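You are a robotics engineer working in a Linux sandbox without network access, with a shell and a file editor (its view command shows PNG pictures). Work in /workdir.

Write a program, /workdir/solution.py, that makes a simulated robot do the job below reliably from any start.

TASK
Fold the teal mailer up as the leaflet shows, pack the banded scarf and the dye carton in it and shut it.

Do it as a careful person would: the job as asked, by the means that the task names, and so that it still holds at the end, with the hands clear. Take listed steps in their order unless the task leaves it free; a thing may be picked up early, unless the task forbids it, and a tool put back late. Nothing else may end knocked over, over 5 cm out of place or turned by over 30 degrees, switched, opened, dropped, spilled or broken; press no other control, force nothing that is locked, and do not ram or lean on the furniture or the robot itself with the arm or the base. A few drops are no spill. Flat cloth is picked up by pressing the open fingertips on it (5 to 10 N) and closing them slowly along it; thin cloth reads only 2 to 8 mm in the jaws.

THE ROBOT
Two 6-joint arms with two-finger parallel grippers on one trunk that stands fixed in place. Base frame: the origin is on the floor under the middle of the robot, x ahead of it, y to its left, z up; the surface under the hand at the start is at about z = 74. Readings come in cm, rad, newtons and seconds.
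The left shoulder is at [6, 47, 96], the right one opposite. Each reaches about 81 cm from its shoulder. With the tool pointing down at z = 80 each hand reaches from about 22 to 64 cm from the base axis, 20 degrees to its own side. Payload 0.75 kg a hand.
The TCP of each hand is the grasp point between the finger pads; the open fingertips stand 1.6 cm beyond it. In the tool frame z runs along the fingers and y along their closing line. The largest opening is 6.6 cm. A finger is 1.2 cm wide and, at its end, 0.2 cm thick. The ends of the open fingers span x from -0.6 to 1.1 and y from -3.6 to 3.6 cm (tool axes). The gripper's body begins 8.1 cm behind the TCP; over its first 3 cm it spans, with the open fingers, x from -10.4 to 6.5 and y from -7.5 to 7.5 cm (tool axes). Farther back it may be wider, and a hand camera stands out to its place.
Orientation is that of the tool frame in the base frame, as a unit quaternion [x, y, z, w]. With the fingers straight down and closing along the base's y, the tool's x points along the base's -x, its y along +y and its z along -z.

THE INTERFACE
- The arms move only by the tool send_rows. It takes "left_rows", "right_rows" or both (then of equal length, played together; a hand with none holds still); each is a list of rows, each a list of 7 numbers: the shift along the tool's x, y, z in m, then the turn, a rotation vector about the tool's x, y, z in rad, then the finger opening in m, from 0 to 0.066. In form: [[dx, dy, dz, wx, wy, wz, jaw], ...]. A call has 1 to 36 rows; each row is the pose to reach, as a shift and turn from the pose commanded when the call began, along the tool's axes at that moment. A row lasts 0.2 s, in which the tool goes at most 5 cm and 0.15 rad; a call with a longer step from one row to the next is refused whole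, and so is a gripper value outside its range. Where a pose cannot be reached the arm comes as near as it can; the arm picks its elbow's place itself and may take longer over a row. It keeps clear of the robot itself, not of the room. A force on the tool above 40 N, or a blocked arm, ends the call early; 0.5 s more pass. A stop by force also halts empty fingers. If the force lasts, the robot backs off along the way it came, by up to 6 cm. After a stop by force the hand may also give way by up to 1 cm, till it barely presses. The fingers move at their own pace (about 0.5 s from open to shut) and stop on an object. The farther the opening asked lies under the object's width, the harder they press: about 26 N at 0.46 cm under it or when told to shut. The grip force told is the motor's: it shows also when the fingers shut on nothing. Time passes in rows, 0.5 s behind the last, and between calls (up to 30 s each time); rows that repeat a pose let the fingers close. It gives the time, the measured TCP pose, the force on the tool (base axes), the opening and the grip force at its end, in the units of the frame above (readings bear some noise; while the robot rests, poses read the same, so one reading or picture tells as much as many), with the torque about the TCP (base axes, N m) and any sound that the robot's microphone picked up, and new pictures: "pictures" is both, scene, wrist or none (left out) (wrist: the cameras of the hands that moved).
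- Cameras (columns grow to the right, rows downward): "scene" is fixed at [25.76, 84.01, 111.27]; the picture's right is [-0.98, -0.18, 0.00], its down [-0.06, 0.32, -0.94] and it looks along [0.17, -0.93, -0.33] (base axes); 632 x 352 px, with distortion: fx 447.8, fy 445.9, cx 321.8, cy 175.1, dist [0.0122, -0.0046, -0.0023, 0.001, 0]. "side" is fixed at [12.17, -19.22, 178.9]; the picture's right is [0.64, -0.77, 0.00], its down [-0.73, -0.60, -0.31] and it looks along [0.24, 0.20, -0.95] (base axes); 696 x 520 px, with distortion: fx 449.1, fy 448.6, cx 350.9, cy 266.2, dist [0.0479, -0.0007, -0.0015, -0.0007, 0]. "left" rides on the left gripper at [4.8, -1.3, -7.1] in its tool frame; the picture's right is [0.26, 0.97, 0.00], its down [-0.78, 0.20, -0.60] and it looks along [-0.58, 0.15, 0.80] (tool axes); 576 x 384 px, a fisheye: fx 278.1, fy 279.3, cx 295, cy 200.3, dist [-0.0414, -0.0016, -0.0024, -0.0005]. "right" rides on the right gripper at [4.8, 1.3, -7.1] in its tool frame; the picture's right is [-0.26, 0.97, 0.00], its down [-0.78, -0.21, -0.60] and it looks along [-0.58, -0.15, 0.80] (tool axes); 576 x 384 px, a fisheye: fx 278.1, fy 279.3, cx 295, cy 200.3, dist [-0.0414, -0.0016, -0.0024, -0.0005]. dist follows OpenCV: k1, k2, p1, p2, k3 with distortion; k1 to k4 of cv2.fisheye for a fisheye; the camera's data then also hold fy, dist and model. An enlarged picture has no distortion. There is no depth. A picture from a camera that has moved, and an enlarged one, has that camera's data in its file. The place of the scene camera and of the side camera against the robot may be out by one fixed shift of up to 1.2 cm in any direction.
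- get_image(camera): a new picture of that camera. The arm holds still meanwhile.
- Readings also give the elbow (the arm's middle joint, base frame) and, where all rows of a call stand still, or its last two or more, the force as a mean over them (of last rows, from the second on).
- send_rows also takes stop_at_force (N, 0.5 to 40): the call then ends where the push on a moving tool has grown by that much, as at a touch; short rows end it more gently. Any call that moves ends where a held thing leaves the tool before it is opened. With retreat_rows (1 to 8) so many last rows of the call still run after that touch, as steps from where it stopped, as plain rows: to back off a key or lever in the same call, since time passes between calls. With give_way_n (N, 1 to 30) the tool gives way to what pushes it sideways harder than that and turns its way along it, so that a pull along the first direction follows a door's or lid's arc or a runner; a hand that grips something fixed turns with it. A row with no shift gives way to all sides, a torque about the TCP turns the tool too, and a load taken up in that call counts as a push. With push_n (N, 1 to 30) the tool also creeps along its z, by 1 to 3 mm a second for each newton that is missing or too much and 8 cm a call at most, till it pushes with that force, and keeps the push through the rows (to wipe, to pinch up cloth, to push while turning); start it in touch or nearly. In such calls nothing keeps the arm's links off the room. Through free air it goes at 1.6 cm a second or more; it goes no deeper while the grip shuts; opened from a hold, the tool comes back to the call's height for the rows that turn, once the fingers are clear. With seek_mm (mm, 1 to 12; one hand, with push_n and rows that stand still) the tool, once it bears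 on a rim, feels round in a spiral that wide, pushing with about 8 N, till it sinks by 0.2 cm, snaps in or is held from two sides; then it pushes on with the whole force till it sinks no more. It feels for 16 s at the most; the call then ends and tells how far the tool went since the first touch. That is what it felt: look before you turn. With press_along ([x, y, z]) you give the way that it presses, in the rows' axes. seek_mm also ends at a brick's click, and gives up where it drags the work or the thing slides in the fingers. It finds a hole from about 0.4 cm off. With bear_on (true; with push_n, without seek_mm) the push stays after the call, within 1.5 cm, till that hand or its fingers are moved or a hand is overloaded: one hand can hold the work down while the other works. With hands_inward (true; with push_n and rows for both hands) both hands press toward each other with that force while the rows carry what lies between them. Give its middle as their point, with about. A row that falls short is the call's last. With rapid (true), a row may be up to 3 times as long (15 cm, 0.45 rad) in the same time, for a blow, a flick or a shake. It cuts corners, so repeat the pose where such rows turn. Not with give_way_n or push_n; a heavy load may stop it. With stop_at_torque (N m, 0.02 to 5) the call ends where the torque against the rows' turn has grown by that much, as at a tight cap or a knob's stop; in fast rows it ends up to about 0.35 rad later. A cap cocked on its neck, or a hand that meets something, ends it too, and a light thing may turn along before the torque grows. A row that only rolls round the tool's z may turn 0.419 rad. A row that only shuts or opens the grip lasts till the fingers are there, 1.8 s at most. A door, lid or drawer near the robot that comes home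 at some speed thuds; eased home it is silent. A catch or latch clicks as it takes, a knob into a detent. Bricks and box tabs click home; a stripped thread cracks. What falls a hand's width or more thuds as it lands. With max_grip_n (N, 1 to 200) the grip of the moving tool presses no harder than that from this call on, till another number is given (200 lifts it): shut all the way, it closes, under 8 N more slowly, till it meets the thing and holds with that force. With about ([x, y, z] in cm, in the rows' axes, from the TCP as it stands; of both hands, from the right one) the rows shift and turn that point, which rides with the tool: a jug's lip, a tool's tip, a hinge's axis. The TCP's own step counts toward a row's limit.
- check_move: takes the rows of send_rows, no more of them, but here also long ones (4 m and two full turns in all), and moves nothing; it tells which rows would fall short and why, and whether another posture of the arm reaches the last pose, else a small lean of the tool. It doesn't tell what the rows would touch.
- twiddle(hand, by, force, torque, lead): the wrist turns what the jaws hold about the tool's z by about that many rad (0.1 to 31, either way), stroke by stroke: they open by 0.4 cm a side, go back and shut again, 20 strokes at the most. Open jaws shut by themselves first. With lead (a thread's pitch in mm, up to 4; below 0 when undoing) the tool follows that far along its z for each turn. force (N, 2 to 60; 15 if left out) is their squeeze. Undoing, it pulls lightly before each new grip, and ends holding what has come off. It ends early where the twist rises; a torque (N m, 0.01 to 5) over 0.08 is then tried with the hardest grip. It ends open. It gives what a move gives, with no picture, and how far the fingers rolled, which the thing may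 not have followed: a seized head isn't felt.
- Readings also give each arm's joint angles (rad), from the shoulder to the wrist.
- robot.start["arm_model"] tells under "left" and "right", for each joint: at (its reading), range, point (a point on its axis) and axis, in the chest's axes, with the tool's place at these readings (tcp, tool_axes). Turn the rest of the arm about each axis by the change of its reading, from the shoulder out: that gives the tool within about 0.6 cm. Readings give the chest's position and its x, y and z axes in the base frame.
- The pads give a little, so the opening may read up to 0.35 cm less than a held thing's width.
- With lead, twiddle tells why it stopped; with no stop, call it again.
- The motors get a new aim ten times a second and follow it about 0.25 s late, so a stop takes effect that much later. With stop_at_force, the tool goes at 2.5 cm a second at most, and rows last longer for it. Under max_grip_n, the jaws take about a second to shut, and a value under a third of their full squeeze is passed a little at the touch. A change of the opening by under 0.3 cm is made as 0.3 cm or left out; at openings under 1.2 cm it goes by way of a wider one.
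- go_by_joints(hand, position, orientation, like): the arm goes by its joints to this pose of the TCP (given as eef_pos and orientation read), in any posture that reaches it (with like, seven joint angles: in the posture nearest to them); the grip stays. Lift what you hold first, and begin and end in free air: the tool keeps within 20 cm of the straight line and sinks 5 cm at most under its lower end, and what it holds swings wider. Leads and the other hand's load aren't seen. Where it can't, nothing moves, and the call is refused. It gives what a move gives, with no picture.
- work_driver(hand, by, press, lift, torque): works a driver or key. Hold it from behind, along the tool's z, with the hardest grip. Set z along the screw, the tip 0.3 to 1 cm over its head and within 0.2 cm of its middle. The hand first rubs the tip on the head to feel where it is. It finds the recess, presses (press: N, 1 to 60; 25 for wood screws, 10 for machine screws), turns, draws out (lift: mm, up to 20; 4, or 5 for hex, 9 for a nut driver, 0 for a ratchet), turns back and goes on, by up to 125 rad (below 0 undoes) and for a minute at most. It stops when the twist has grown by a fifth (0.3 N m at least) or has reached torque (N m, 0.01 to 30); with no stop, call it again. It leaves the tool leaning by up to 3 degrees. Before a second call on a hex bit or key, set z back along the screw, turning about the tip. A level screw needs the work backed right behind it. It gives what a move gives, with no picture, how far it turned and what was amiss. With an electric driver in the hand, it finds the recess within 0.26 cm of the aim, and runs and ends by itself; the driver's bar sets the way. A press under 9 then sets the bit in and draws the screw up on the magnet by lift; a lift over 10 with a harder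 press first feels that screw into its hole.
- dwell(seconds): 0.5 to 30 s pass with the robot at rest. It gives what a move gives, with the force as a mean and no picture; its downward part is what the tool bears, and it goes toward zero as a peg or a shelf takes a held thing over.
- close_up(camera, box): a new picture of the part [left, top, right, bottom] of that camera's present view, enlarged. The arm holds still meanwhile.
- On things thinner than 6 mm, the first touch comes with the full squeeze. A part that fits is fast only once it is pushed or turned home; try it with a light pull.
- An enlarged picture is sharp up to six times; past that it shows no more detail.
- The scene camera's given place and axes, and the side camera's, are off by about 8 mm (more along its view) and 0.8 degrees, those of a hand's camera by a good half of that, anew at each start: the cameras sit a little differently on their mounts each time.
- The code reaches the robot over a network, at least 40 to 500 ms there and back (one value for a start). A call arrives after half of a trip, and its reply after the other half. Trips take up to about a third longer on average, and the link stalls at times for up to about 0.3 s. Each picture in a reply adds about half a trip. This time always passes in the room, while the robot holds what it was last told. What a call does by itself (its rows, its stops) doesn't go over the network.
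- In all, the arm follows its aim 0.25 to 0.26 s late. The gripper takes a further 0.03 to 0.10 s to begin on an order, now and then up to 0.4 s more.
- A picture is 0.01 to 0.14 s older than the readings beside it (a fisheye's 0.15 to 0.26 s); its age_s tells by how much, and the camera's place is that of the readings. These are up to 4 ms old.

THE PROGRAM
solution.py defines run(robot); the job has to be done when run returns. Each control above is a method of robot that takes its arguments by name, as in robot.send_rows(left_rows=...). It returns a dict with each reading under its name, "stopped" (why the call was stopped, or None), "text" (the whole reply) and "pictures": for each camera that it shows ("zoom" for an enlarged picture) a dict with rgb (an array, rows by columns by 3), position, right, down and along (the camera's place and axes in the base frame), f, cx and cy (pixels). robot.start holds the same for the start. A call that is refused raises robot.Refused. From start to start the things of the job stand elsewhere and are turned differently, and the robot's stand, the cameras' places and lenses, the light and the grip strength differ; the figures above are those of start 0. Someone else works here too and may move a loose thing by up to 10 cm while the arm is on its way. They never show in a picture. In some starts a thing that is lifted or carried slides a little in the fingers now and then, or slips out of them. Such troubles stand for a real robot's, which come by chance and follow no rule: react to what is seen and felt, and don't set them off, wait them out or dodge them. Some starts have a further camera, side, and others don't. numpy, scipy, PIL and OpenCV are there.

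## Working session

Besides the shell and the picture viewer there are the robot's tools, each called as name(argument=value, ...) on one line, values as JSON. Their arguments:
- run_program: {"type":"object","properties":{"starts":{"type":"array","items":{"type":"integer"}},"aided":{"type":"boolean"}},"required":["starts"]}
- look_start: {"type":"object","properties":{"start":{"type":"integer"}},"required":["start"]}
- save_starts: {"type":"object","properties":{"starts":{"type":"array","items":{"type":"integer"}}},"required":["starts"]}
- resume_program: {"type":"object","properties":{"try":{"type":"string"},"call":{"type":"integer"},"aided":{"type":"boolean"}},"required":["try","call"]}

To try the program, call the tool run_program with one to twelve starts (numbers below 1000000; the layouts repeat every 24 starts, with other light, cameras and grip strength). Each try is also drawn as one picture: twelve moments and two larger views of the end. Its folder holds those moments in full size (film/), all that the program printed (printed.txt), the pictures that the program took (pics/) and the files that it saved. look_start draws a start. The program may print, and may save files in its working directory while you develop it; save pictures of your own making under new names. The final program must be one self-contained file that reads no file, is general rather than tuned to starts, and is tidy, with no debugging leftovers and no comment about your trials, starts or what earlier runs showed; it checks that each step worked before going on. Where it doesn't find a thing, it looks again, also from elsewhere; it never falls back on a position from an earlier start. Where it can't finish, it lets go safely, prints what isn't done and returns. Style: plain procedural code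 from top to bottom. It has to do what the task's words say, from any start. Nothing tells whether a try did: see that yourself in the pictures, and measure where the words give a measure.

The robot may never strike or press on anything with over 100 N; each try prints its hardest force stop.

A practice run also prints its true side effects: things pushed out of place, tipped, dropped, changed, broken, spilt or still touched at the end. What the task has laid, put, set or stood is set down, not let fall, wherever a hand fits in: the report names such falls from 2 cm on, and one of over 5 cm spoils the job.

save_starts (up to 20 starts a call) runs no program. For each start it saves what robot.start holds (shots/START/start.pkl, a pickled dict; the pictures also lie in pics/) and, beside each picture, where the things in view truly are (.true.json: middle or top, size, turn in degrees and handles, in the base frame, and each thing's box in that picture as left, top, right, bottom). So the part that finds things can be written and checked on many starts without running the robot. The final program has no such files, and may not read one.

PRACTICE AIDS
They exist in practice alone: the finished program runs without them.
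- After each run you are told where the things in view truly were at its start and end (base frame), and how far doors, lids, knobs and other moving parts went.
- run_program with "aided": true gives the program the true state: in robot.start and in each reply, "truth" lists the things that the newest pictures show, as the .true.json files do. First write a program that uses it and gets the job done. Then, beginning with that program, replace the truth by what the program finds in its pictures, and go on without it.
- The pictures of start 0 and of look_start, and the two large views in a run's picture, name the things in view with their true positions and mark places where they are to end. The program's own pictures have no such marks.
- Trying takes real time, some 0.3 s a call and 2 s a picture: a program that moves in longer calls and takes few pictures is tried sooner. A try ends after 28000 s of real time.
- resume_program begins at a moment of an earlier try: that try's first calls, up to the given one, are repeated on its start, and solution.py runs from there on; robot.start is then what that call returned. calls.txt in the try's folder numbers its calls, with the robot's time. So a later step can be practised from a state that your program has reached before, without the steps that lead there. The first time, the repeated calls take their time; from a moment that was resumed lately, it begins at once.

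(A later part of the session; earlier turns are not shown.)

```bash
cd /workdir; ls; ls src exp; wc -l src/*; cat src/a_head.py src/b_arm.py
```

```text
an1.py
an10.py
an11.py
an12.py
an13.py
an2.py
an3.py
an4.py
an5.py
an6.py
an7.py
an8.py
an9.py
build.sh
cal20.pkl
chk.py
d1.py
d2.py
dry.py
exp
fing.py
geo0.py
kin.py
last.sh
lay.py
lib0.py
map0.py
model.py
mos.py
outl.py
p1.py
p2.py
p3.py
p4.py
p5.py
pics
plan.py
poses.pkl
q6.py
rect0.py
runs
shots
solution.py
src
src_v1
st0.py
start0
summ.py
truth0.pkl
exp:
e1.py
e10.py
e11.py
e12.py
e13.py
e14.py
e15.py
e16.py
e17.py
e18.py
e19.py
e2.py
e20.py
e21.py
e22.py
e23.py
e24.py
e25.py
e26.py
e27.py
e28.py
e29.py
e3.py
e30.py
e31.py
e32.py
e33.py
e34.py
e35.py
e36.py
e37.py
e38.py
e4.py
e5.py
e6.py
e7.py
e8.py
e9.py

src:
a_head.py
b_arm.py
c_model.py
d_cal.py
f_fold.py
x_dev.py
   76 src/a_head.py
  221 src/b_arm.py
   93 src/c_model.py
   98 src/d_cal.py
   78 src/f_fold.py
  126 src/x_dev.py
  692 total
"""Folds a roll-end tuck-top mailer, packs a scarf and a dye carton in it and shuts it. Lengths are in cm."""
import re
from collections import namedtuple
from types import SimpleNamespace

import cv2
import numpy as np
from scipy.ndimage import map_coordinates
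from scipy.spatial.transform import Rotation

HANDS = ("left", "right")
SIDE = {"left": -1, "right": 1}
TABLE = 74.0
UP = np.array([0.0, 0.0, 1.0])
OPEN = 6.6

W = SimpleNamespace(robot=None, arm={}, pose=None, angle={}, reply=None, clicks=0)


# ---------------------------------------------------------------- geometry

def unit(v):
    v = np.asarray(v, float)
    return v / np.linalg.norm(v)


def turn(v):
    """Rotation matrix of a rotation vector."""
    a = np.sqrt(v[0] * v[0] + v[1] * v[1] + v[2] * v[2])
    if a < 1e-12:
        return np.eye(3)
    k = np.array([[0, -v[2], v[1]], [v[2], 0, -v[0]], [-v[1], v[0], 0]]) / a
    return np.eye(3) + np.sin(a) * k + (1 - np.cos(a)) * k @ k


def turn_of(matrix):
    return Rotation.from_matrix(matrix).as_rotvec()


def about(axis, degrees):
    return turn(unit(axis) * np.radians(degrees))


def project(cam, points):
    d = (np.asarray(points) - cam["position"]) @ cam["R"]
    x, y, z = d[..., 0], d[..., 1], d[..., 2]
    k = cam.get("dist", np.zeros(5))
    if cam.get("model") == "fisheye":
        r = np.hypot(x, y) + 1e-9
        t = np.arctan2(r, z)
        t2 = np.minimum(t, 1.6) ** 2
        s = t * (1 + t2 * (k[0] + t2 * (k[1] + t2 * (k[2] + t2 * k[3])))) / r
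        u, v = x * s, y * s
    else:
        z = np.maximum(z, 1e-3)
        x, y = x / z, y / z
        r2 = np.minimum(x * x + y * y, 2)
        s = 1 + r2 * (k[0] + r2 * (k[1] + r2 * k[4]))
        u = x * s + 2 * k[2] * x * y + k[3] * (r2 + 2 * x * x)
        v = y * s + k[2] * (r2 + 2 * y * y) + 2 * k[3] * x * y
    return np.stack([cam["cx"] + cam["f"] * u, cam["cy"] + cam.get("fy", cam["f"]) * v], -1)


def camera_of(picture):
    u, _, vt = np.linalg.svd(np.array([picture["right"], picture["down"], picture["along"]], float).T)
    return dict(picture, R=u @ vt, position=np.array(picture["position"], float))


def nudged(cam, d):
    return dict(cam, position=cam["position"] + d[:3], R=turn(d[3:]) @ cam["R"])


def sample(image, uv):
    return map_coordinates(image, [uv[..., 1], uv[..., 0]], order=1, mode="nearest")


# ---------------------------------------------------------------- the arms

JOINTS = [0, 1, 3, 4, 5, 6]
STIFFNESS = np.array([120.0, 115.0, 170.0, 30.0, 60.0, 8.0])
LIMITS = np.radians([[-170, -100, 16, -150, 12, -171], [170, 67, 172, 150, 122, 130]])
LEAD = np.array([[-3, -45, -12, -1, -4, -4], [3, -5, 3, 5, 4, 4]]) / 1000

Pose = namedtuple("Pose", "p rot jaw force finger", defaults=(np.zeros(3), 0))


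class Stuck(Exception):
    """The job cannot go on."""


class Blocked(Exception):
    """A move was cut short."""


def make_arm(start, hand):
    model = start["arm_model"][hand]
    chest = np.array(start["chest position"], float).round(1)
    axes = np.array(model["axis"])[JOINTS]
    return SimpleNamespace(
        q0=np.array(model["at"])[JOINTS], point=np.array(model["point"])[JOINTS] + chest,
        axis=axes / np.linalg.norm(axes, axis=1)[:, None],
        tcp=np.array(model["tcp"]) + chest, tool=Rotation.from_matrix(np.array(model["tool_axes"]).T).as_matrix(),
        q=np.array(start[hand + "_joint angles"])[JOINTS], offset=np.zeros(6), lead=LEAD.copy(), way=np.full(6, 0.5),
        force=np.zeros(3), lost=False, jaw=start[hand + "_grip_width"], mount=None, goal=None,
        command=(np.array(start[hand + "_eef_pos"]), Rotation.from_quat(start[hand + "_orientation"]).as_matrix()))


def forward(arm, q):
    """TCP position, tool axes, Jacobian and joint places at the joint angles q."""
    rot, shift, axes, points = np.eye(3), np.zeros(3), [], []
    for i in range(6):
        axes.append(rot @ arm.axis[i])
        points.append(rot @ arm.point[i] + shift)
        step = turn(arm.axis[i] * (q[i] - arm.q0[i]))
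        shift = shift + rot @ (arm.point[i] - step @ arm.point[i])
        rot = rot @ step
    p, axes, points = rot @ arm.tcp + shift, np.array(axes), np.array(points)
    return p, rot @ arm.tool, np.vstack([np.cross(axes, p - points).T, axes.T]), points


def fingertip(jaw, finger):
    """A fingertip in the tool frame. Finger 0 is the middle of both."""
    return np.array([0.38, finger * (jaw / 2 + 0.1), 1.6])


def inverse(arm, p, rot, q, tip=np.zeros(3)):
    """Joint angles that put the tip in its place; at a joint's limit the tool's turn gives way. Also both misses."""
    q, weight = np.clip(q, *LIMITS), np.array([3.0, 3.0, 1.0])[:, None] * rot.T
    for _ in range(80):
        p1, r1, jac, _ = forward(arm, q)
        miss = np.r_[p - p1 + (rot - r1) @ tip, weight @ turn_of(rot @ r1.T)]
        jac = np.vstack([jac[:3] + np.cross(jac[3:].T, r1 @ tip).T, weight @ jac[3:]])
        loose = np.ones(6, bool)
        for _ in range(3):
            part = jac * loose
            d = np.linalg.solve(part.T @ part + 0.01 * np.eye(6), part.T @ miss)
            barred = (q <= LIMITS[0]) & (d < 0) | (q >= LIMITS[1]) & (d > 0)
            if not barred.any():
                break
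            loose &= ~barred
        if np.abs(d).max() < 5e-5:
            break
        q = np.clip(q + d * min(1, 0.25 / np.abs(d).max()), *LIMITS)
    return q, np.linalg.norm(miss[:3]), np.degrees(np.linalg.norm(turn_of(rot @ r1.T)))


def tool_pose(hand):
    arm = W.arm[hand]
    return forward(arm, arm.q + arm.offset)[:2]


def take_readings(reply):
    W.reply = reply
    W.clicks += sum(line.count("click") for line in reply["text"].split("\n") if line.startswith("heard"))
    for hand, arm in W.arm.items():
        arm.q = np.array(reply[hand + "_joint angles"])[JOINTS]


def densify(arm, path, speed, spin):
    """Poses one row apart, from the arm's last goal through the path. The working fingertip goes straight."""
    rows, last = [], Pose(*arm.goal, arm.jaw, arm.force)
    for pose in path:
        start, end = (k.p + k.rot @ fingertip(k.jaw, pose.finger) for k in (last, pose))
        w, extra = turn_of(pose.rot @ last.rot.T), pose.force - last.force
        n = int(np.ceil(max(1, np.linalg.norm([pose.p - last.p, end - start, extra / 4], axis=1).max() / speed,
                            np.linalg.norm(w) / spin)))
        for t in np.arange(1, n + 1) / n:
            rot, jaw = turn(w * t) @ last.rot, last.jaw + (pose.jaw - last.jaw) * t
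            rows.append(Pose(start + (end - start) * t - rot @ fingertip(jaw, pose.finger), rot, jaw,
                             last.force + extra * t, pose.finger))
        last = pose
    return rows


def joint_loads(jac):
    """How hard the arm's weight bears on each joint, against a middling reach."""
    return np.array([1, (25 + abs(jac[2, 1])) / 75, (15 + abs(jac[2, 2])) / 45, 1, 1, 1])


def motor_aim(arm, q, way, force):
    """The pose to command so that the soft joints, which trail by sag and friction, stand at q and exert the force."""
    jac = forward(arm, q)[2]
    lead = (arm.lead[0] * (1 - way) + arm.lead[1] * way) * joint_loads(jac)
    return forward(arm, q - arm.offset + lead + jac[:3].T @ force / 100 / STIFFNESS)[:2]


def motor_rows(arm, rows):
    """For each pose: what to command, the jaw, and the goal, force, joints and joint ways that this stands for."""
    last, way, out = inverse(arm, *arm.goal, arm.q + arm.offset)[0], arm.way, []
    for p, rot, jaw, force, finger in rows:
        q, miss, twist = inverse(arm, p, rot, last, fingertip(jaw, finger))
        if miss > 0.3 or twist > 45:
            raise Stuck("a pose is out of the arm's reach")
        last, way = q, np.clip(way + (q - last) / 0.004, 0, 1)
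        out.append((motor_aim(arm, q, way, force), jaw, forward(arm, q)[:2], force, q, way))
    return out


def next_call(plans, first, count):
    """The rows of one call, from step first of the plans on, and the step that each row belongs to."""
    call, steps = {hand + "_rows": [] for hand in plans}, []
    origin = {hand: W.arm[hand].command for hand in plans}
    for k in range(first, count):
        moves = {}
        for hand, rows in plans.items():
            (p0, r0), step = W.arm[hand].command, rows[min(k, len(rows) - 1)]
            moves[hand] = p0, r0, step[0][0] - p0, turn_of(step[0][1] @ r0.T), step
        parts = int(max(max(np.linalg.norm(d) / 4.9, np.linalg.norm(w) / 0.147) for _, _, d, w, _ in moves.values())) + 1
        if len(steps) + parts > 36:
            break
        steps += [k] * parts
        for hand, (p0, r0, d, w, step) in moves.items():
            arm, (p, rot) = W.arm[hand], origin[hand]
            arm.command, arm.jaw, arm.goal, arm.force, _, arm.way = step
            call[hand + "_rows"] += [[*(rot.T @ (p0 + d * t - p) / 100).tolist(), *turn_of(rot.T @ turn(w * t) @ r0).tolist(),
                                      float(arm.jaw) / 100] for t in np.arange(1, parts + 1) / parts]
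    return call, steps


def play(paths, speed=3.0, spin=0.11, hold=0, free=False, carrying=False, **options):
    """Moves the hands along paths of true poses. In free air the miss at the end refines the motor model."""
    plans = {hand: motor_rows(W.arm[hand], densify(W.arm[hand], path, speed, spin)) for hand, path in paths.items()}
    count, first = max(len(rows) for rows in plans.values()) + hold, 0
    while first < count:
        call, steps = next_call(plans, first, count)
        take_readings(W.robot.send_rows(**call, **options))
        first, stop = steps[-1] + 1, W.reply["stopped"]
        if not stop:
            continue
        for arm in W.arm.values():
            arm.command, arm.lost = motor_aim(arm, arm.q + arm.offset, np.full(6, 0.5), np.zeros(3)), True
        if carrying or "left the tool" not in stop:
            for hand, arm in W.arm.items():
                arm.goal, arm.force, arm.way = tool_pose(hand), np.zeros(3), np.full(6, 0.5)
            raise Blocked(stop)
        first = steps[min(int(re.search(r"row (\d+)", stop)[1]), len(steps)) - 1]
        for hand, arm in W.arm.items():
            plans.setdefault(hand, motor_rows(arm, [Pose(*arm.goal, arm.jaw, arm.force)]))
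    for hand in paths if free else ():
        arm, rows = W.arm[hand], plans[hand]
        q = rows[-1][4]
        if np.linalg.norm(tool_pose(hand)[0] - arm.goal[0]) > 1.5:
            arm.lost = True
        if not arm.lost:
            miss = np.clip(q - arm.q - arm.offset, -0.015, 0.015) / joint_loads(forward(arm, q)[2])
            moved = np.abs(q - rows[max(0, len(rows) - 4)][4]) > 0.004
            arm.lead = np.clip(arm.lead + 0.4 * miss * moved * [arm.way == 0, arm.way == 1], LEAD - 0.02, LEAD + 0.02)


def anchor(hand):
    """After a stop the robot's aim is only roughly known. This sets it outright; the hand must be in free air."""
    arm = W.arm[hand]
    take_readings(W.robot.go_by_joints(hand=hand, position=arm.command[0].tolist(), like=W.reply[hand + "_joint angles"],
                                       orientation=Rotation.from_matrix(arm.command[1]).as_quat().tolist()))
    arm.lost = False


def posture(arm, pose):
    """Joint angles for a pose, with the elbow up and the wrist bent downward, and the misses of place and turn."""
    found = []
    for twist, roll in ((0, 0), (0, -2), (1.2, -2), (-1.2, 1), (1.2, 1), (-1.2, -1)):
        found.append(inverse(arm, pose.p, pose.rot, [arm.q[0], 0.2, 1.6, twist, 1.0, roll], fingertip(pose.jaw, pose.finger)))
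        if found[-1][1] < 0.05 and found[-1][2] < 0.5:
            break
    return min(found, key=lambda f: 100 * f[1] + f[2])


def flight(hand, *poses):
    """A path through the poses on which the fingertips go straight and the wrist's joints turn evenly."""
    arm, path = W.arm[hand], []
    p0, jaw0 = arm.goal[0], arm.jaw
    q = q0 = inverse(arm, *arm.goal, arm.q + arm.offset)[0]
    for pose in poses:
        q1, miss, twist = posture(arm, pose)
        if miss > 0.3 or twist > 45:
            raise Stuck("a pose is out of the arm's reach")
        p1, r1 = forward(arm, q1)[:2]
        steps = int(np.abs(q1 - q0)[3:].max() / 0.3) + 1
        for t in np.arange(1, steps) / steps:
            q = np.r_[q[:3], (q0 + (q1 - q0) * t)[3:]]
            for _ in range(8):
                p, rot, jac, _ = forward(arm, q)
                q[:3] += np.linalg.solve(jac[:3, :3].T @ jac[:3, :3] + 30 * np.eye(3), jac[:3, :3].T @ (p0 + (p1 - p0) * t - p))
            path.append(Pose(*forward(arm, q)[:2], jaw0 + (pose.jaw - jaw0) * t))
        path.append(Pose(p1, r1, pose.jaw))
        p0, q0, q, jaw0 = p1, q1, q1, pose.jaw
    return path


def fly(**poses):
    """Moves hands through free air, each through its list of poses."""
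    for hand in poses:
        if W.arm[hand].lost and tool_pose(hand)[0][2] > TABLE + 9:
            anchor(hand)
    play({hand: flight(hand, *stops) for hand, stops in poses.items()}, speed=4.0, spin=0.13, free=True)
```

```bash
cd /workdir; cat src/c_model.py src/d_cal.py src/f_fold.py src/x_dev.py
```

```text
# ---------------------------------------------------------------- the mailer
# Its frame: origin in the middle of the bottom, x to the right side wall, y to the lid.

HALF = 0.15


def mirrored(half):
    return half + [(-x, y) for x, y in half[::-1]]


def make_panels():
    """name: (parent, point on the crease, direction of the crease, outline in the flat blank)"""
    ear = [(9.0, 5.97), (13.76, 5.97), (14.17, 6.4), (14.17, 10.09), (11.68, 11.49), (9.0, 11.66)]
    notch = [(0.0, -10.8), (0.55, -10.94), (0.95, -11.33), (1.1, -11.86)]
    corner = [(7.7, 26.28), (7.55, 27.05), (7.09, 27.78), (6.33, 28.29), (5.62, 28.44)]
    wing = [(8.22, 12.23), (9.02, 12.32), (9.9, 12.68), (10.76, 13.27), (11.76, 14.26), (12.65, 15.39),
            (13.52, 16.78), (13.52, 20.25), (8.22, 22.13)]
    panels = {
        "base": (None, None, None, mirrored([(9.33, -5.65), (9.33, 5.65)])),
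        "front": ("base", (0, -5.65), (-1, 0), mirrored(notch + [(9.0, -11.86), (9.0, -5.65)])[:-1]),
        "back": ("base", (0, 5.65), (1, 0), mirrored([(9.0, 5.65), (9.0, 11.96)])),
        "lid": ("back", (0, 11.96), (1, 0), mirrored([(8.22, 11.96), (8.22, 22.86)])),
        "tuck": ("lid", (0, 22.86), (1, 0), mirrored([(7.7, 22.86)] + corner))}
    for hand, s in SIDE.items():
        for name, parent, x, outline in (
                ("outer", "base", 9.33, [(9.33, -5.75), (15.63, -5.75), (15.63, 5.75), (9.33, 5.75)]),
                ("top", hand + " outer", 15.63, [(15.63, -5.33), (16.3, -5.32), (16.3, 5.32), (15.63, 5.33)]),
                ("inner", hand + " top", 16.3, [(16.3, -5.32), (22.3, -5.03), (22.3, 5.03), (16.3, 5.32)]),
                ("front ear", "front", 9.0, [(x, -y) for x, y in ear[::-1]]),
                ("back ear", "back", 9.0, ear),
                ("wing", "lid", 8.22, wing)):
            panels[hand + " " + name] = (parent, (s * x, 0), (0, -s), [(s * a, b) for a, b in outline][::s])
    return panels


PANELS = make_panels()
SLOTS = [[(x - 0.25, y - 1.2), (x - 0.25, y + 1.2), (x + 0.25, y + 1.2), (x + 0.25, y - 1.2)]
         for x in (-8.65, 8.65) for y in (-2.96, 2.96)]


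def mailer_axes(pose=None):
    return about(UP, np.degrees((W.pose if pose is None else pose)[2]))


def in_world(points, pose=None):
    """Base-frame place of points given in the mailer's frame, with z from the table."""
    pose = W.pose if pose is None else pose
    return np.asarray(points, float) @ mailer_axes(pose).T + [pose[0], pose[1], TABLE]


def in_mailer(points):
    return (np.asarray(points, float) - [W.pose[0], W.pose[1], TABLE]) @ mailer_axes()


def panel_frames(angle):
    """For each panel, the turn and shift that take it from the flat blank to its place at these crease angles."""
    frames = {}
    for name, (parent, point, direction, _) in PANELS.items():
        rot, shift = frames.get(parent, (np.eye(3), np.zeros(3)))
        if parent and angle.get(name, 0):
            step, pivot = about([*direction, 0], angle[name]), np.array([*point, HALF])
            rot, shift = rot @ step, shift + rot @ (pivot - step @ pivot)
        frames[name] = rot, shift
    return frames


def on_panel(name, point, angle):
    rot, shift = panel_frames(angle)[name]
    return rot @ point + shift


def flat_outline():
    """Points on the cut edges of the flat blank's upper face, and the outward normals there."""
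    outlines = [np.array(p[3], np.float32) for p in PANELS.values()]
    points, normals = [], []
    for i, outline in enumerate(outlines + [np.array(s) for s in SLOTS]):
        for a, b in zip(outline, np.roll(outline, -1, 0)):
            length = np.linalg.norm(b - a)
            normal = np.array([b[1] - a[1], a[0] - b[0]]) / length
            for s in np.arange(0.2, length - 0.19, 0.25) if length > 0.6 else []:
                q = a + (b - a) * s / length
                on_tab = abs(q[0]) > 22.2 and 1.6 < abs(q[1]) < 4.3
                beside = tuple(map(float, q + 0.08 * normal))
                joined = i < len(outlines) and any(cv2.pointPolygonTest(o, beside, False) >= 0 for o in outlines)
                if not on_tab and not joined:
                    points.append([*q, 2 * HALF])
                    normals.append([*normal, 0])
    return np.array(points), np.array(normals)


FLAT_POINTS, FLAT_NORMALS = flat_outline()


# ---------------------------------------------------------------- seeing the fingers and the flat blank

def finger_corners(jaw, s):
    """Corners of the last 3.2 cm of a finger in the tool frame: four at its end, four behind."""
    y = jaw / 2
    return np.array([(0.87, y, 1.6), (0.87, y + 0.21, 1.6), (-0.11, y + 0.21, 1.6), (-0.11, y, 1.6),
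                     (1.52, y + 0.31, -1.6), (1.52, y + 1.57, -1.6), (-1.25, y + 1.57, -1.6),
                     (-1.25, y + 0.31, -1.6)]) * [1, s, 1]


def finger_silhouette(jaw, eye):
    """Points on the fingers' outline as seen from eye, with the edge's direction and the way out of the finger."""
    faces = [(0, 1, 2, 3), (0, 1, 5, 4), (1, 2, 6, 5), (2, 3, 7, 6), (3, 0, 4, 7)]
    found = []
    for s in (1, -1):
        c = finger_corners(jaw, s)
        facing = []
        for f in faces:
            n = np.cross(c[f[2]] - c[f[0]], c[f[3]] - c[f[1]])
            facing.append(n @ (c[f[0]] - c.mean(0)) * (n @ (eye - c[f[0]])) > 0)
        for i in range(5):
            for j in range(i):
                ends = c[sorted(set(faces[i]) & set(faces[j]))]
                if len(ends) == 2 and facing[i] != facing[j] and np.linalg.norm(ends[1] - ends[0]) > 0.5:
                    along = unit(ends[1] - ends[0])
                    found += [(p, along, unit(p - c.mean(0)))
                              for p in np.linspace(ends[0] + 0.15 * along, ends[1] - 0.15 * along, 12)]
    return [np.array(a) for a in zip(*found)]


def edge_normals(cam, points, along, outward):
    uv = project(cam, points)
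    n = (project(cam, points + 0.02 * along) - uv)[:, ::-1] * [1, -1]
    n /= np.linalg.norm(n, axis=1)[:, None] + 1e-9
    return uv, n * np.sign(np.sum(n * (project(cam, points + 0.02 * outward) - uv), 1))[:, None]


def find_drop(image, uv, normal, reach, ratio):
    """Where, within reach pixels along each normal, the image falls most steeply to under ratio of its value."""
    steps = np.arange(-reach - 3, reach + 3.1, 0.5)
    profile = sample(image, uv[:, None] + steps[None, :, None] * normal[:, None])
    fall = profile[:, :-4] - profile[:, 4:]
    score = fall[:, 4:-4] * (profile[:, 10:-2] < ratio * profile[:, :-12]) / (1 + (steps[6:-6] / reach) ** 2)
    k, i = score.argmax(1) + 4, np.arange(len(uv))
    a, b, c = fall[i, k - 1], fall[i, k], fall[i, k + 1]
    shift = steps[k + 2] + np.clip(0.25 * (a - c) / np.minimum(a - 2 * b + c, -1e-3), -0.5, 0.5)
    return uv + shift[:, None] * normal, score.max(1)


def align_camera(cam, points, seen, normal, weight, scale, stiffness, home=None):
    """Moves the camera so that the points fall on the edges seen. Gives it, the misses and the information matrix."""
    for _ in range(3):
        miss = np.sum((project(cam, points) - seen) * normal, 1)
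        jac = np.array([np.sum((project(nudged(cam, d), points) - seen) * normal, 1) - miss
                        for d in np.eye(6) * 1e-4]).T / 1e-4
        w = weight / (1 + (miss / scale) ** 2)
        info = jac.T @ (jac * w[:, None])
        away = np.r_[cam["position"] - home["position"], turn_of(cam["R"] @ home["R"].T)] if home else np.zeros(6)
        cam = nudged(cam, -np.linalg.solve(info + np.diag(stiffness), jac.T @ (w * miss) + stiffness * away))
    return cam, miss, info


def fit_mount(reply, hand):
    """The hand camera's true place in the tool frame, from the fingers in its picture."""
    home = camera_of(reply["pictures"][hand])
    rot = Rotation.from_quat(reply[hand + "_orientation"]).as_matrix()
    home.update(position=rot.T @ (home["position"] - reply[hand + "_eef_pos"]), R=rot.T @ home["R"])
    bright = cv2.GaussianBlur(home["rgb"][..., 1].astype(np.float32), (0, 0), 0.6)
    cam = home
    for reach in (30, 25, 15, 8, 4, 3, 2):
        points, along, outward = finger_silhouette(reply[hand + "_grip_width"], cam["position"])
        uv, normal = edge_normals(cam, points, along, outward)
        seen, score = find_drop(bright, uv, -normal, reach, 0.65)
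        cam, miss, _ = align_camera(cam, points, seen, normal, score > 12, reach / 4,
                                    np.array([0.25, 0.25, 0.25, 1e4, 1e4, 1e4]), home)
    return cam["position"], cam["R"], np.mean((np.abs(miss) < 0.8) & (score > 12))


def hand_camera(hand, picture):
    p, rot = tool_pose(hand)
    place, axes = W.arm[hand].mount
    return dict(picture, position=p + rot @ place, R=rot @ axes)


def fit_flat(cam, pose, reaches=(30, 20, 12, 8, 5, 3, 3)):
    """The camera's true place against the flat blank, how many edge points agree, and the information matrix."""
    rgb = cv2.GaussianBlur(cam["rgb"].astype(np.float32), (0, 0), 0.7)
    teal, bright = np.clip(rgb[..., 1] - rgb[..., 0], 0, None), rgb.max(2)
    points, outward = in_world(FLAT_POINTS, pose), FLAT_NORMALS @ mailer_axes(pose).T
    for reach in reaches:
        uv, normal = edge_normals(cam, points, np.cross(UP, outward), outward)
        seen, score = find_drop(teal, uv, normal, reach, 0.45)
        good = ((score > 10) & (seen > 3).all(1) & (seen < np.array(teal.shape[::-1]) - 4).all(1)
                & (sample(bright, seen + 7 * normal) > 60))
        cam, miss, info = align_camera(cam, points, seen, normal, good, reach / 5, np.array([5, 5, 5, 500, 500, 500.0]))
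    return cam, int((good & (np.abs(miss) < 1)).sum()), info


# ---------------------------------------------------------------- poses in the mailer's frame

def leaning(azimuth, tilt, housing):
    """Tool axes: the fingers point toward azimuth, tilted from straight down; the housing faces its own azimuth."""
    a = np.radians(azimuth)
    return about([np.sin(a), -np.cos(a), 0], tilt) @ about(UP, housing) @ np.diag([-1.0, 1, -1])


def spot(point, lean, jaw, finger=0, force=(0, 0, 0), side="left"):
    """The pose with a fingertip (finger 0: the middle of both) at point. For the right side it is mirrored."""
    rot = leaning(*lean)
    p = np.asarray(point, float) - rot @ fingertip(jaw, finger)
    flip = np.array([-SIDE[side], 1, 1])
    axes = mailer_axes()
    return Pose(in_world(p * flip), axes @ (rot * flip[:, None] * flip[[1, 0, 2]]), jaw, axes @ (np.array(force) * flip),
                finger * flip[0])


def on_flap(name, angle, along, radius, lean, jaw, finger=0, push=0, bear=0, gap=0.1, side="left"):
    """A fingertip on the outer face of a flap folded to angle: it pushes the flap on, and bears toward its crease."""
    _, point, direction, _ = PANELS[name]
    angles = {key: W.angle.get(key.replace("left", side), 0) for key in PANELS}
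    rot, shift = panel_frames({**angles, **(angle if isinstance(angle, dict) else {name: angle})})[name]
    out = np.cross(UP, [*direction, 0])
    flat = np.array([*point, -gap]) + radius * out + along * np.abs([*direction, 0])
    return spot(rot @ flat + shift, lean, jaw, finger, rot @ (push * UP - bear * out), side)


def lifted(hand, height, jaw=None):
    arm = W.arm[hand]
    return Pose(arm.goal[0] + height * UP, arm.goal[1], arm.jaw if jaw is None else jaw)


def shifted(pose, shift):
    return pose._replace(p=pose.p + shift)


def hold(hand, place, lean, jaw=0.0, force=10, side="left", above=9):
    """Presses the mailer on the table with the fingertips."""
    fly(**{hand: [spot((*place, above), lean, jaw, side=side), spot((*place, 2.5), lean, jaw, side=side)]})
    play({hand: [spot((*place, 0.9), lean, jaw, side=side)]}, speed=0.7, free=True)
    play({hand: [spot((*place, 0.4), lean, jaw, side=side),
                 spot((*place, 0.4), lean, jaw, force=(0, 0, -force), side=side)]}, speed=0.4)


def let_go(hand, height=9):
    play({hand: [lifted(hand, 0), lifted(hand, 1)]}, speed=1)
    play({hand: [lifted(hand, height - 1)]}, free=True)


def drag(hand, pose):
    """Slides the mailer to a pose under the hand that presses on it."""
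    arm, path, start = W.arm[hand], [], W.pose.copy()
    p, rot = in_mailer(arm.goal[0]), mailer_axes().T @ arm.goal[1]
    for t in np.linspace(0, 1, 7)[1:]:
        W.pose = start + (np.array(pose) - start) * t
        path.append(Pose(in_world(p), mailer_axes() @ rot, arm.jaw, arm.force))
    play({hand: path}, speed=1.0, spin=0.06)


def lift_edge(hand, name, along, radius, lean, finger, side="left"):
    """Sets an open finger on the table beside a flat flap, bears against the flap's edge and lifts it a little."""
    def beside(gap, height, down=0, bear=0):
        pose = on_flap(name, 0, along, radius + gap, lean, 6.0, finger, bear=bear, gap=-height, side=side)
        return pose._replace(force=pose.force - down * UP)
    fly(**{hand: [beside(0.7, 8), beside(0.7, 2.5)]})
    for _ in range(4):
        play({hand: [beside(0.7, 0.6)]}, speed=0.7, free=True)
        play({hand: [beside(0.7, 0, 1), beside(0, 0, 1), beside(0, 0, 1, 6)]}, speed=0.15)
        play({hand: [beside(0, 0, 0, 6), on_flap(name, 13, along, radius, lean, 6.0, finger, bear=6, gap=0, side=side)]},
             speed=0.3)
        print('bite', W.reply[hand + "_finger_force"])
        if W.reply[hand + "_finger_force"] > 1.2:
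            return
        play({hand: [beside(0, 2), beside(0.7, 2)]}, speed=1)
    raise Stuck(f"the {name} could not be lifted")


import pickle, json, time
np.set_printoptions(precision=2, suppress=True, linewidth=200)
def frame(along, closing):
    z = unit(along); y = unit(np.asarray(closing, float) - z * (z @ np.asarray(closing, float)))
    return np.array([np.cross(y, z), y, z]).T
def lean(az, tilt, housing):
    """tool tilted from vertical toward azimuth az (mailer frame); its housing faces azimuth housing"""
    return about([np.sin(np.radians(az)), -np.cos(np.radians(az)), 0], tilt) @ about(UP, housing) @ np.diag([-1.0, 1, -1])
def mir(h, az): return az if h == 'left' else 180 - az
def at(p, R, jaw, point=None, s=0, force=(0,0,0)):
    point = np.array([0.38, s * (jaw / 2 + 0.1), 1.6]) if point is None else np.asarray(point)
    Rw = mailer_axes() @ R
    return Pose(in_world(p) - Rw @ point, Rw, jaw, mailer_axes() @ np.array(force,float))
def tip(h, s=0):
    p, R = tool_pose(h)
    return in_mailer(p + R @ np.array([0.38, s * (W.reply[h + '_grip_width'] / 2 + 0.1), 1.6]))
def truth(r=None):
    r = r or W.reply
    return {t['name'].replace('teal mailer ', ''): t for t in r.get('truth', [])}
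def tpose(r=None):
    T = truth(r); m = T['teal mailer']; a = np.radians(m['yaw'])
    for n, sg in (('back wall', 1), ('front wall', -1)):
        if n in T:
            d = (np.array(T[n]['pivot']) - m['centre']) * sg; b = np.arctan2(d[1], d[0]) - np.pi / 2
            a = a + np.pi * np.round((b - a) / np.pi); break
    if 'left outer wall' in T and 'right outer wall' in T:
        d = np.array(T['right outer wall']['pivot']) - T['left outer wall']['pivot']; a = np.arctan2(d[1], d[0])
    return np.array([m['centre'][0], m['centre'][1], a])
def short(n): return ''.join(w[0] for w in n.split()) if ' ' in n else n
def key_of(n): return n.replace(' wall top',' top').replace(' wall','').replace('lid wing','wing').replace('tuck flap','tuck')
def tangles(r=None):
    T={key_of(n):t for n,t in truth(r).items() if 'now' in t}; A={k:t['now'] for k,t in T.items()}
    def ang(k,sg):
        d=mailer_axes().T@np.array(T[k]['axis'])*(1 if k.startswith('left') else -1); return np.degrees(np.arctan2(d[2]*sg,d[1]))
    for s in HANDS:
        if s+' front ear' in T: A.setdefault('front',ang(s+' front ear',-1))
        if s+' back ear' in T: A.setdefault('back',ang(s+' back ear',1))
    for s in HANDS:
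        if s+' wing' in T and 'back' in A: A.setdefault('lid',(ang(s+' wing',1)-A['back']+90)%360-90)
    return A
def tstr(r=None):
    T = truth(r)
    s = ' '.join(f"{short(n)}={v:.0f}" for n, v in sorted(tangles(r).items()) if abs(v) > 1.5)
    if 'teal mailer' in T:
        m = T['teal mailer']; s += f" | M {in_mailer(m['centre'])[:2].round(1)} yaw {(m['yaw']-np.degrees(W.pose[2])+90)%180-90:.0f}"+(f" tilt {m['tilt']}" if m.get('tilt') else '')
    return s
def say(tag, h=None, s=0):
    o = f"[{W.reply['clock']:.0f}] {tag}"
    for hh in ([h] if h else HANDS): o += f" {hh[0]}:tip {tip(hh, s).round(1)} F {(mailer_axes().T @ np.array(W.reply[hh + '_force'])).round()} g {W.reply[hh+'_grip_width']}"
    print(o, tstr(), ('STOP ' + W.reply['stopped'][:90]) if W.reply['stopped'] else '', W.reply.get('sound', '') )
def zoom(name, P, rad, cam='scene'):
    c = camera_of(W.cams[cam]); P = in_world(P); u = project(c, P); s = rad * c['f'] / np.linalg.norm(P - c['position']); H, Wd = c['rgb'].shape[:2]
    r = W.robot.close_up(camera=cam, box=[float(max(0, u[0] - s * Wd / H)), float(max(0, u[1] - s)), float(min(Wd, u[0] + s * Wd / H)), float(min(H, u[1] + s))])
    cv2.imwrite('z_' + name + '.png', r['pictures']['zoom']['rgb'][:, :, ::-1]); return r
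def save_state(name):
    st = {k: v for k, v in vars(W).items() if k not in ('robot',)}
    pickle.dump(st, open(name + '.state', 'wb')); print('STATE', name, 'clock', W.reply['clock'])
def load_state(robot, path):
    vars(W).update(pickle.load(open(path, 'rb'))); W.robot = robot
def dev_begin(robot):
    W.robot = robot; W.reply = robot.start; W.cams = robot.start['pictures']
    W.pose = tpose(robot.start)
    for h in HANDS:
        arm = W.arm[h] = make_arm(robot.start, h)
        m = fit_mount(robot.start, h); arm.mount = m[:2]; print(h, 'mount', m[0], m[2])
    for h in HANDS:
        p = [36.0, -SIDE[h] * 22.0, 96.0]
        take_readings(robot.go_by_joints(hand=h, position=p, orientation=[0, 1, 0, 0]))
        W.arm[h].command = W.arm[h].goal = (np.array(p), np.diag([-1.0, 1, -1]))
def dev_calibrate(views):
    from scipy.optimize import least_squares
    data = {h: [] for h in HANDS}
    for v in views:
        r = play({h: [at(*v[h], OPEN)] for h in v}, hold=2, free=True, pictures='wrist')
        for h in v:
            arm = W.arm[h]; c0 = hand_camera(h, r['pictures'][h])
            c, n, info = max((fit_flat(nudged(c0, np.r_[0, 0, 0, np.random.randn(3) * 0.04 * (k > 0)]), W.pose) for k in range(4 if len(data[h]) < 2 else 1)), key=lambda o: o[1])
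            pe = c['position'] - c['R'] @ arm.mount[1].T @ arm.mount[0]
            if n: print(h, n, 'pred err', pe - tool_pose(h)[0], 'track err', tool_pose(h)[0] - arm.goal[0], 'lead', (arm.lead*1000).round().ravel())
            if n > 120: data[h].append((arm.q.copy(), np.zeros(6), pe, c['R'] @ arm.mount[1].T))
            def f(x):
                o = []
                for q, sl, p, R in data[h]:
                    p1, R1 = forward(arm, q + sl + x)[:2]; o.append(np.r_[p1 - p, turn_of(R1 @ R.T) * 10])
                return np.r_[np.ravel(o), x * 3]
            arm.offset = least_squares(f, arm.offset).x
    print({h: np.degrees(W.arm[h].offset) for h in HANDS})
    return data

def std_cal():
    V=[((14,2,14),30,5,90),((10,-2,9),-20,25,40),((14,2,8),90,25,30),((11,-3,10),-60,20,-20),((13,-2,7),-20,30,70),((13,2,7),30,10,10),((14,0,6),100,20,80)]
    return dev_calibrate([{h:((SIDE[h]*p[0],p[1],p[2]), lean(mir(h,az),t,mir(h,ho))) for h in HANDS} for p,az,t,ho in V])
LOG=[]
_take=take_readings
def take_readings(reply):
    odd=[l for l in reply.get('text','').split('\n') if l.strip() and not l.startswith(('left_','right_','chest','clock','truth','stops so far','picture')) and 'joints allow' not in l]
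    if odd: print('  TEXT',' / '.join(odd)[:260])
    _take(reply); LOG.append(({h:(a.command,a.offset.copy(),a.lead.copy(),a.goal) for h,a in W.arm.items()},{k:v for k,v in reply.items() if k not in('pictures','text')}))
def peek(tag,h=None,s=0,cam='scene'):
    r=W.robot.get_image(camera=cam); W.reply=dict(W.reply,truth=r.get('truth',[])); say(tag,h,s)
def _unused(h,force):
    arm=W.arm[h]; d=arm.command[1].T@(-UP)
    take_readings(W.robot.send_rows(**{h+'_rows':[[0,0,0,0,0,0,arm.jaw/100]]*5},push_n=force,press_along=d.tolist(),bear_on=True))
def low_finger(R): return -1 if R[2,1]>0 else 1
X_=np.array([1.,0,0])
def look(tag,h='left',s=1,upd=True,cams=None):
    tr=[]
    for c in cams or [h]: tr+=W.robot.get_image(camera=c).get('truth',[])
    W.reply=dict(W.reply,truth=tr); say(tag+f" gf {W.reply[h+'_finger_force']}",h,s)
    if upd and 'teal mailer' in truth():
        p=tpose(); p[2]=W.pose[2]+(p[2]-W.pose[2]+np.pi/2)%np.pi-np.pi/2; W.pose[:]=p
def page(phi,x,r,dive,yaw,lag,jaw,gap=0,N=0,T=0):
    R=about(X_,phi)@about(UP,-yaw)@lean(0,90-dive,90)@about(UP,-lag)
    return at(np.array([x,5.65,0.15])+about(X_,phi)@np.array([0,r,-0.25-gap]),R,jaw,s=1,force=about(X_,phi)@np.array([0,-T,N]))
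def here(h,jaw=None): a=W.arm[h]; return Pose(*a.goal,a.jaw if jaw is None else jaw)

def see(tag,h='left',s=0,upd=True,cams=('scene','side')):
    look(tag,h,s,upd=upd,cams=cams)
    if upd: W.angle.update(tangles())
def guarded(robot,state,*steps):
    import traceback,sys
    try:
        load_state(robot,state); take_readings(robot.start)
        for f in steps: f(); save_state(f.__name__)
    except (Blocked,Stuck) as e: print('ERR',str(e)[:100],[f'{f.name}:{f.lineno}' for f in traceback.extract_tb(sys.exc_info()[2])]); see('end')
    finally: pickle.dump((robot.start,LOG),open('log.pkl','wb'))
```

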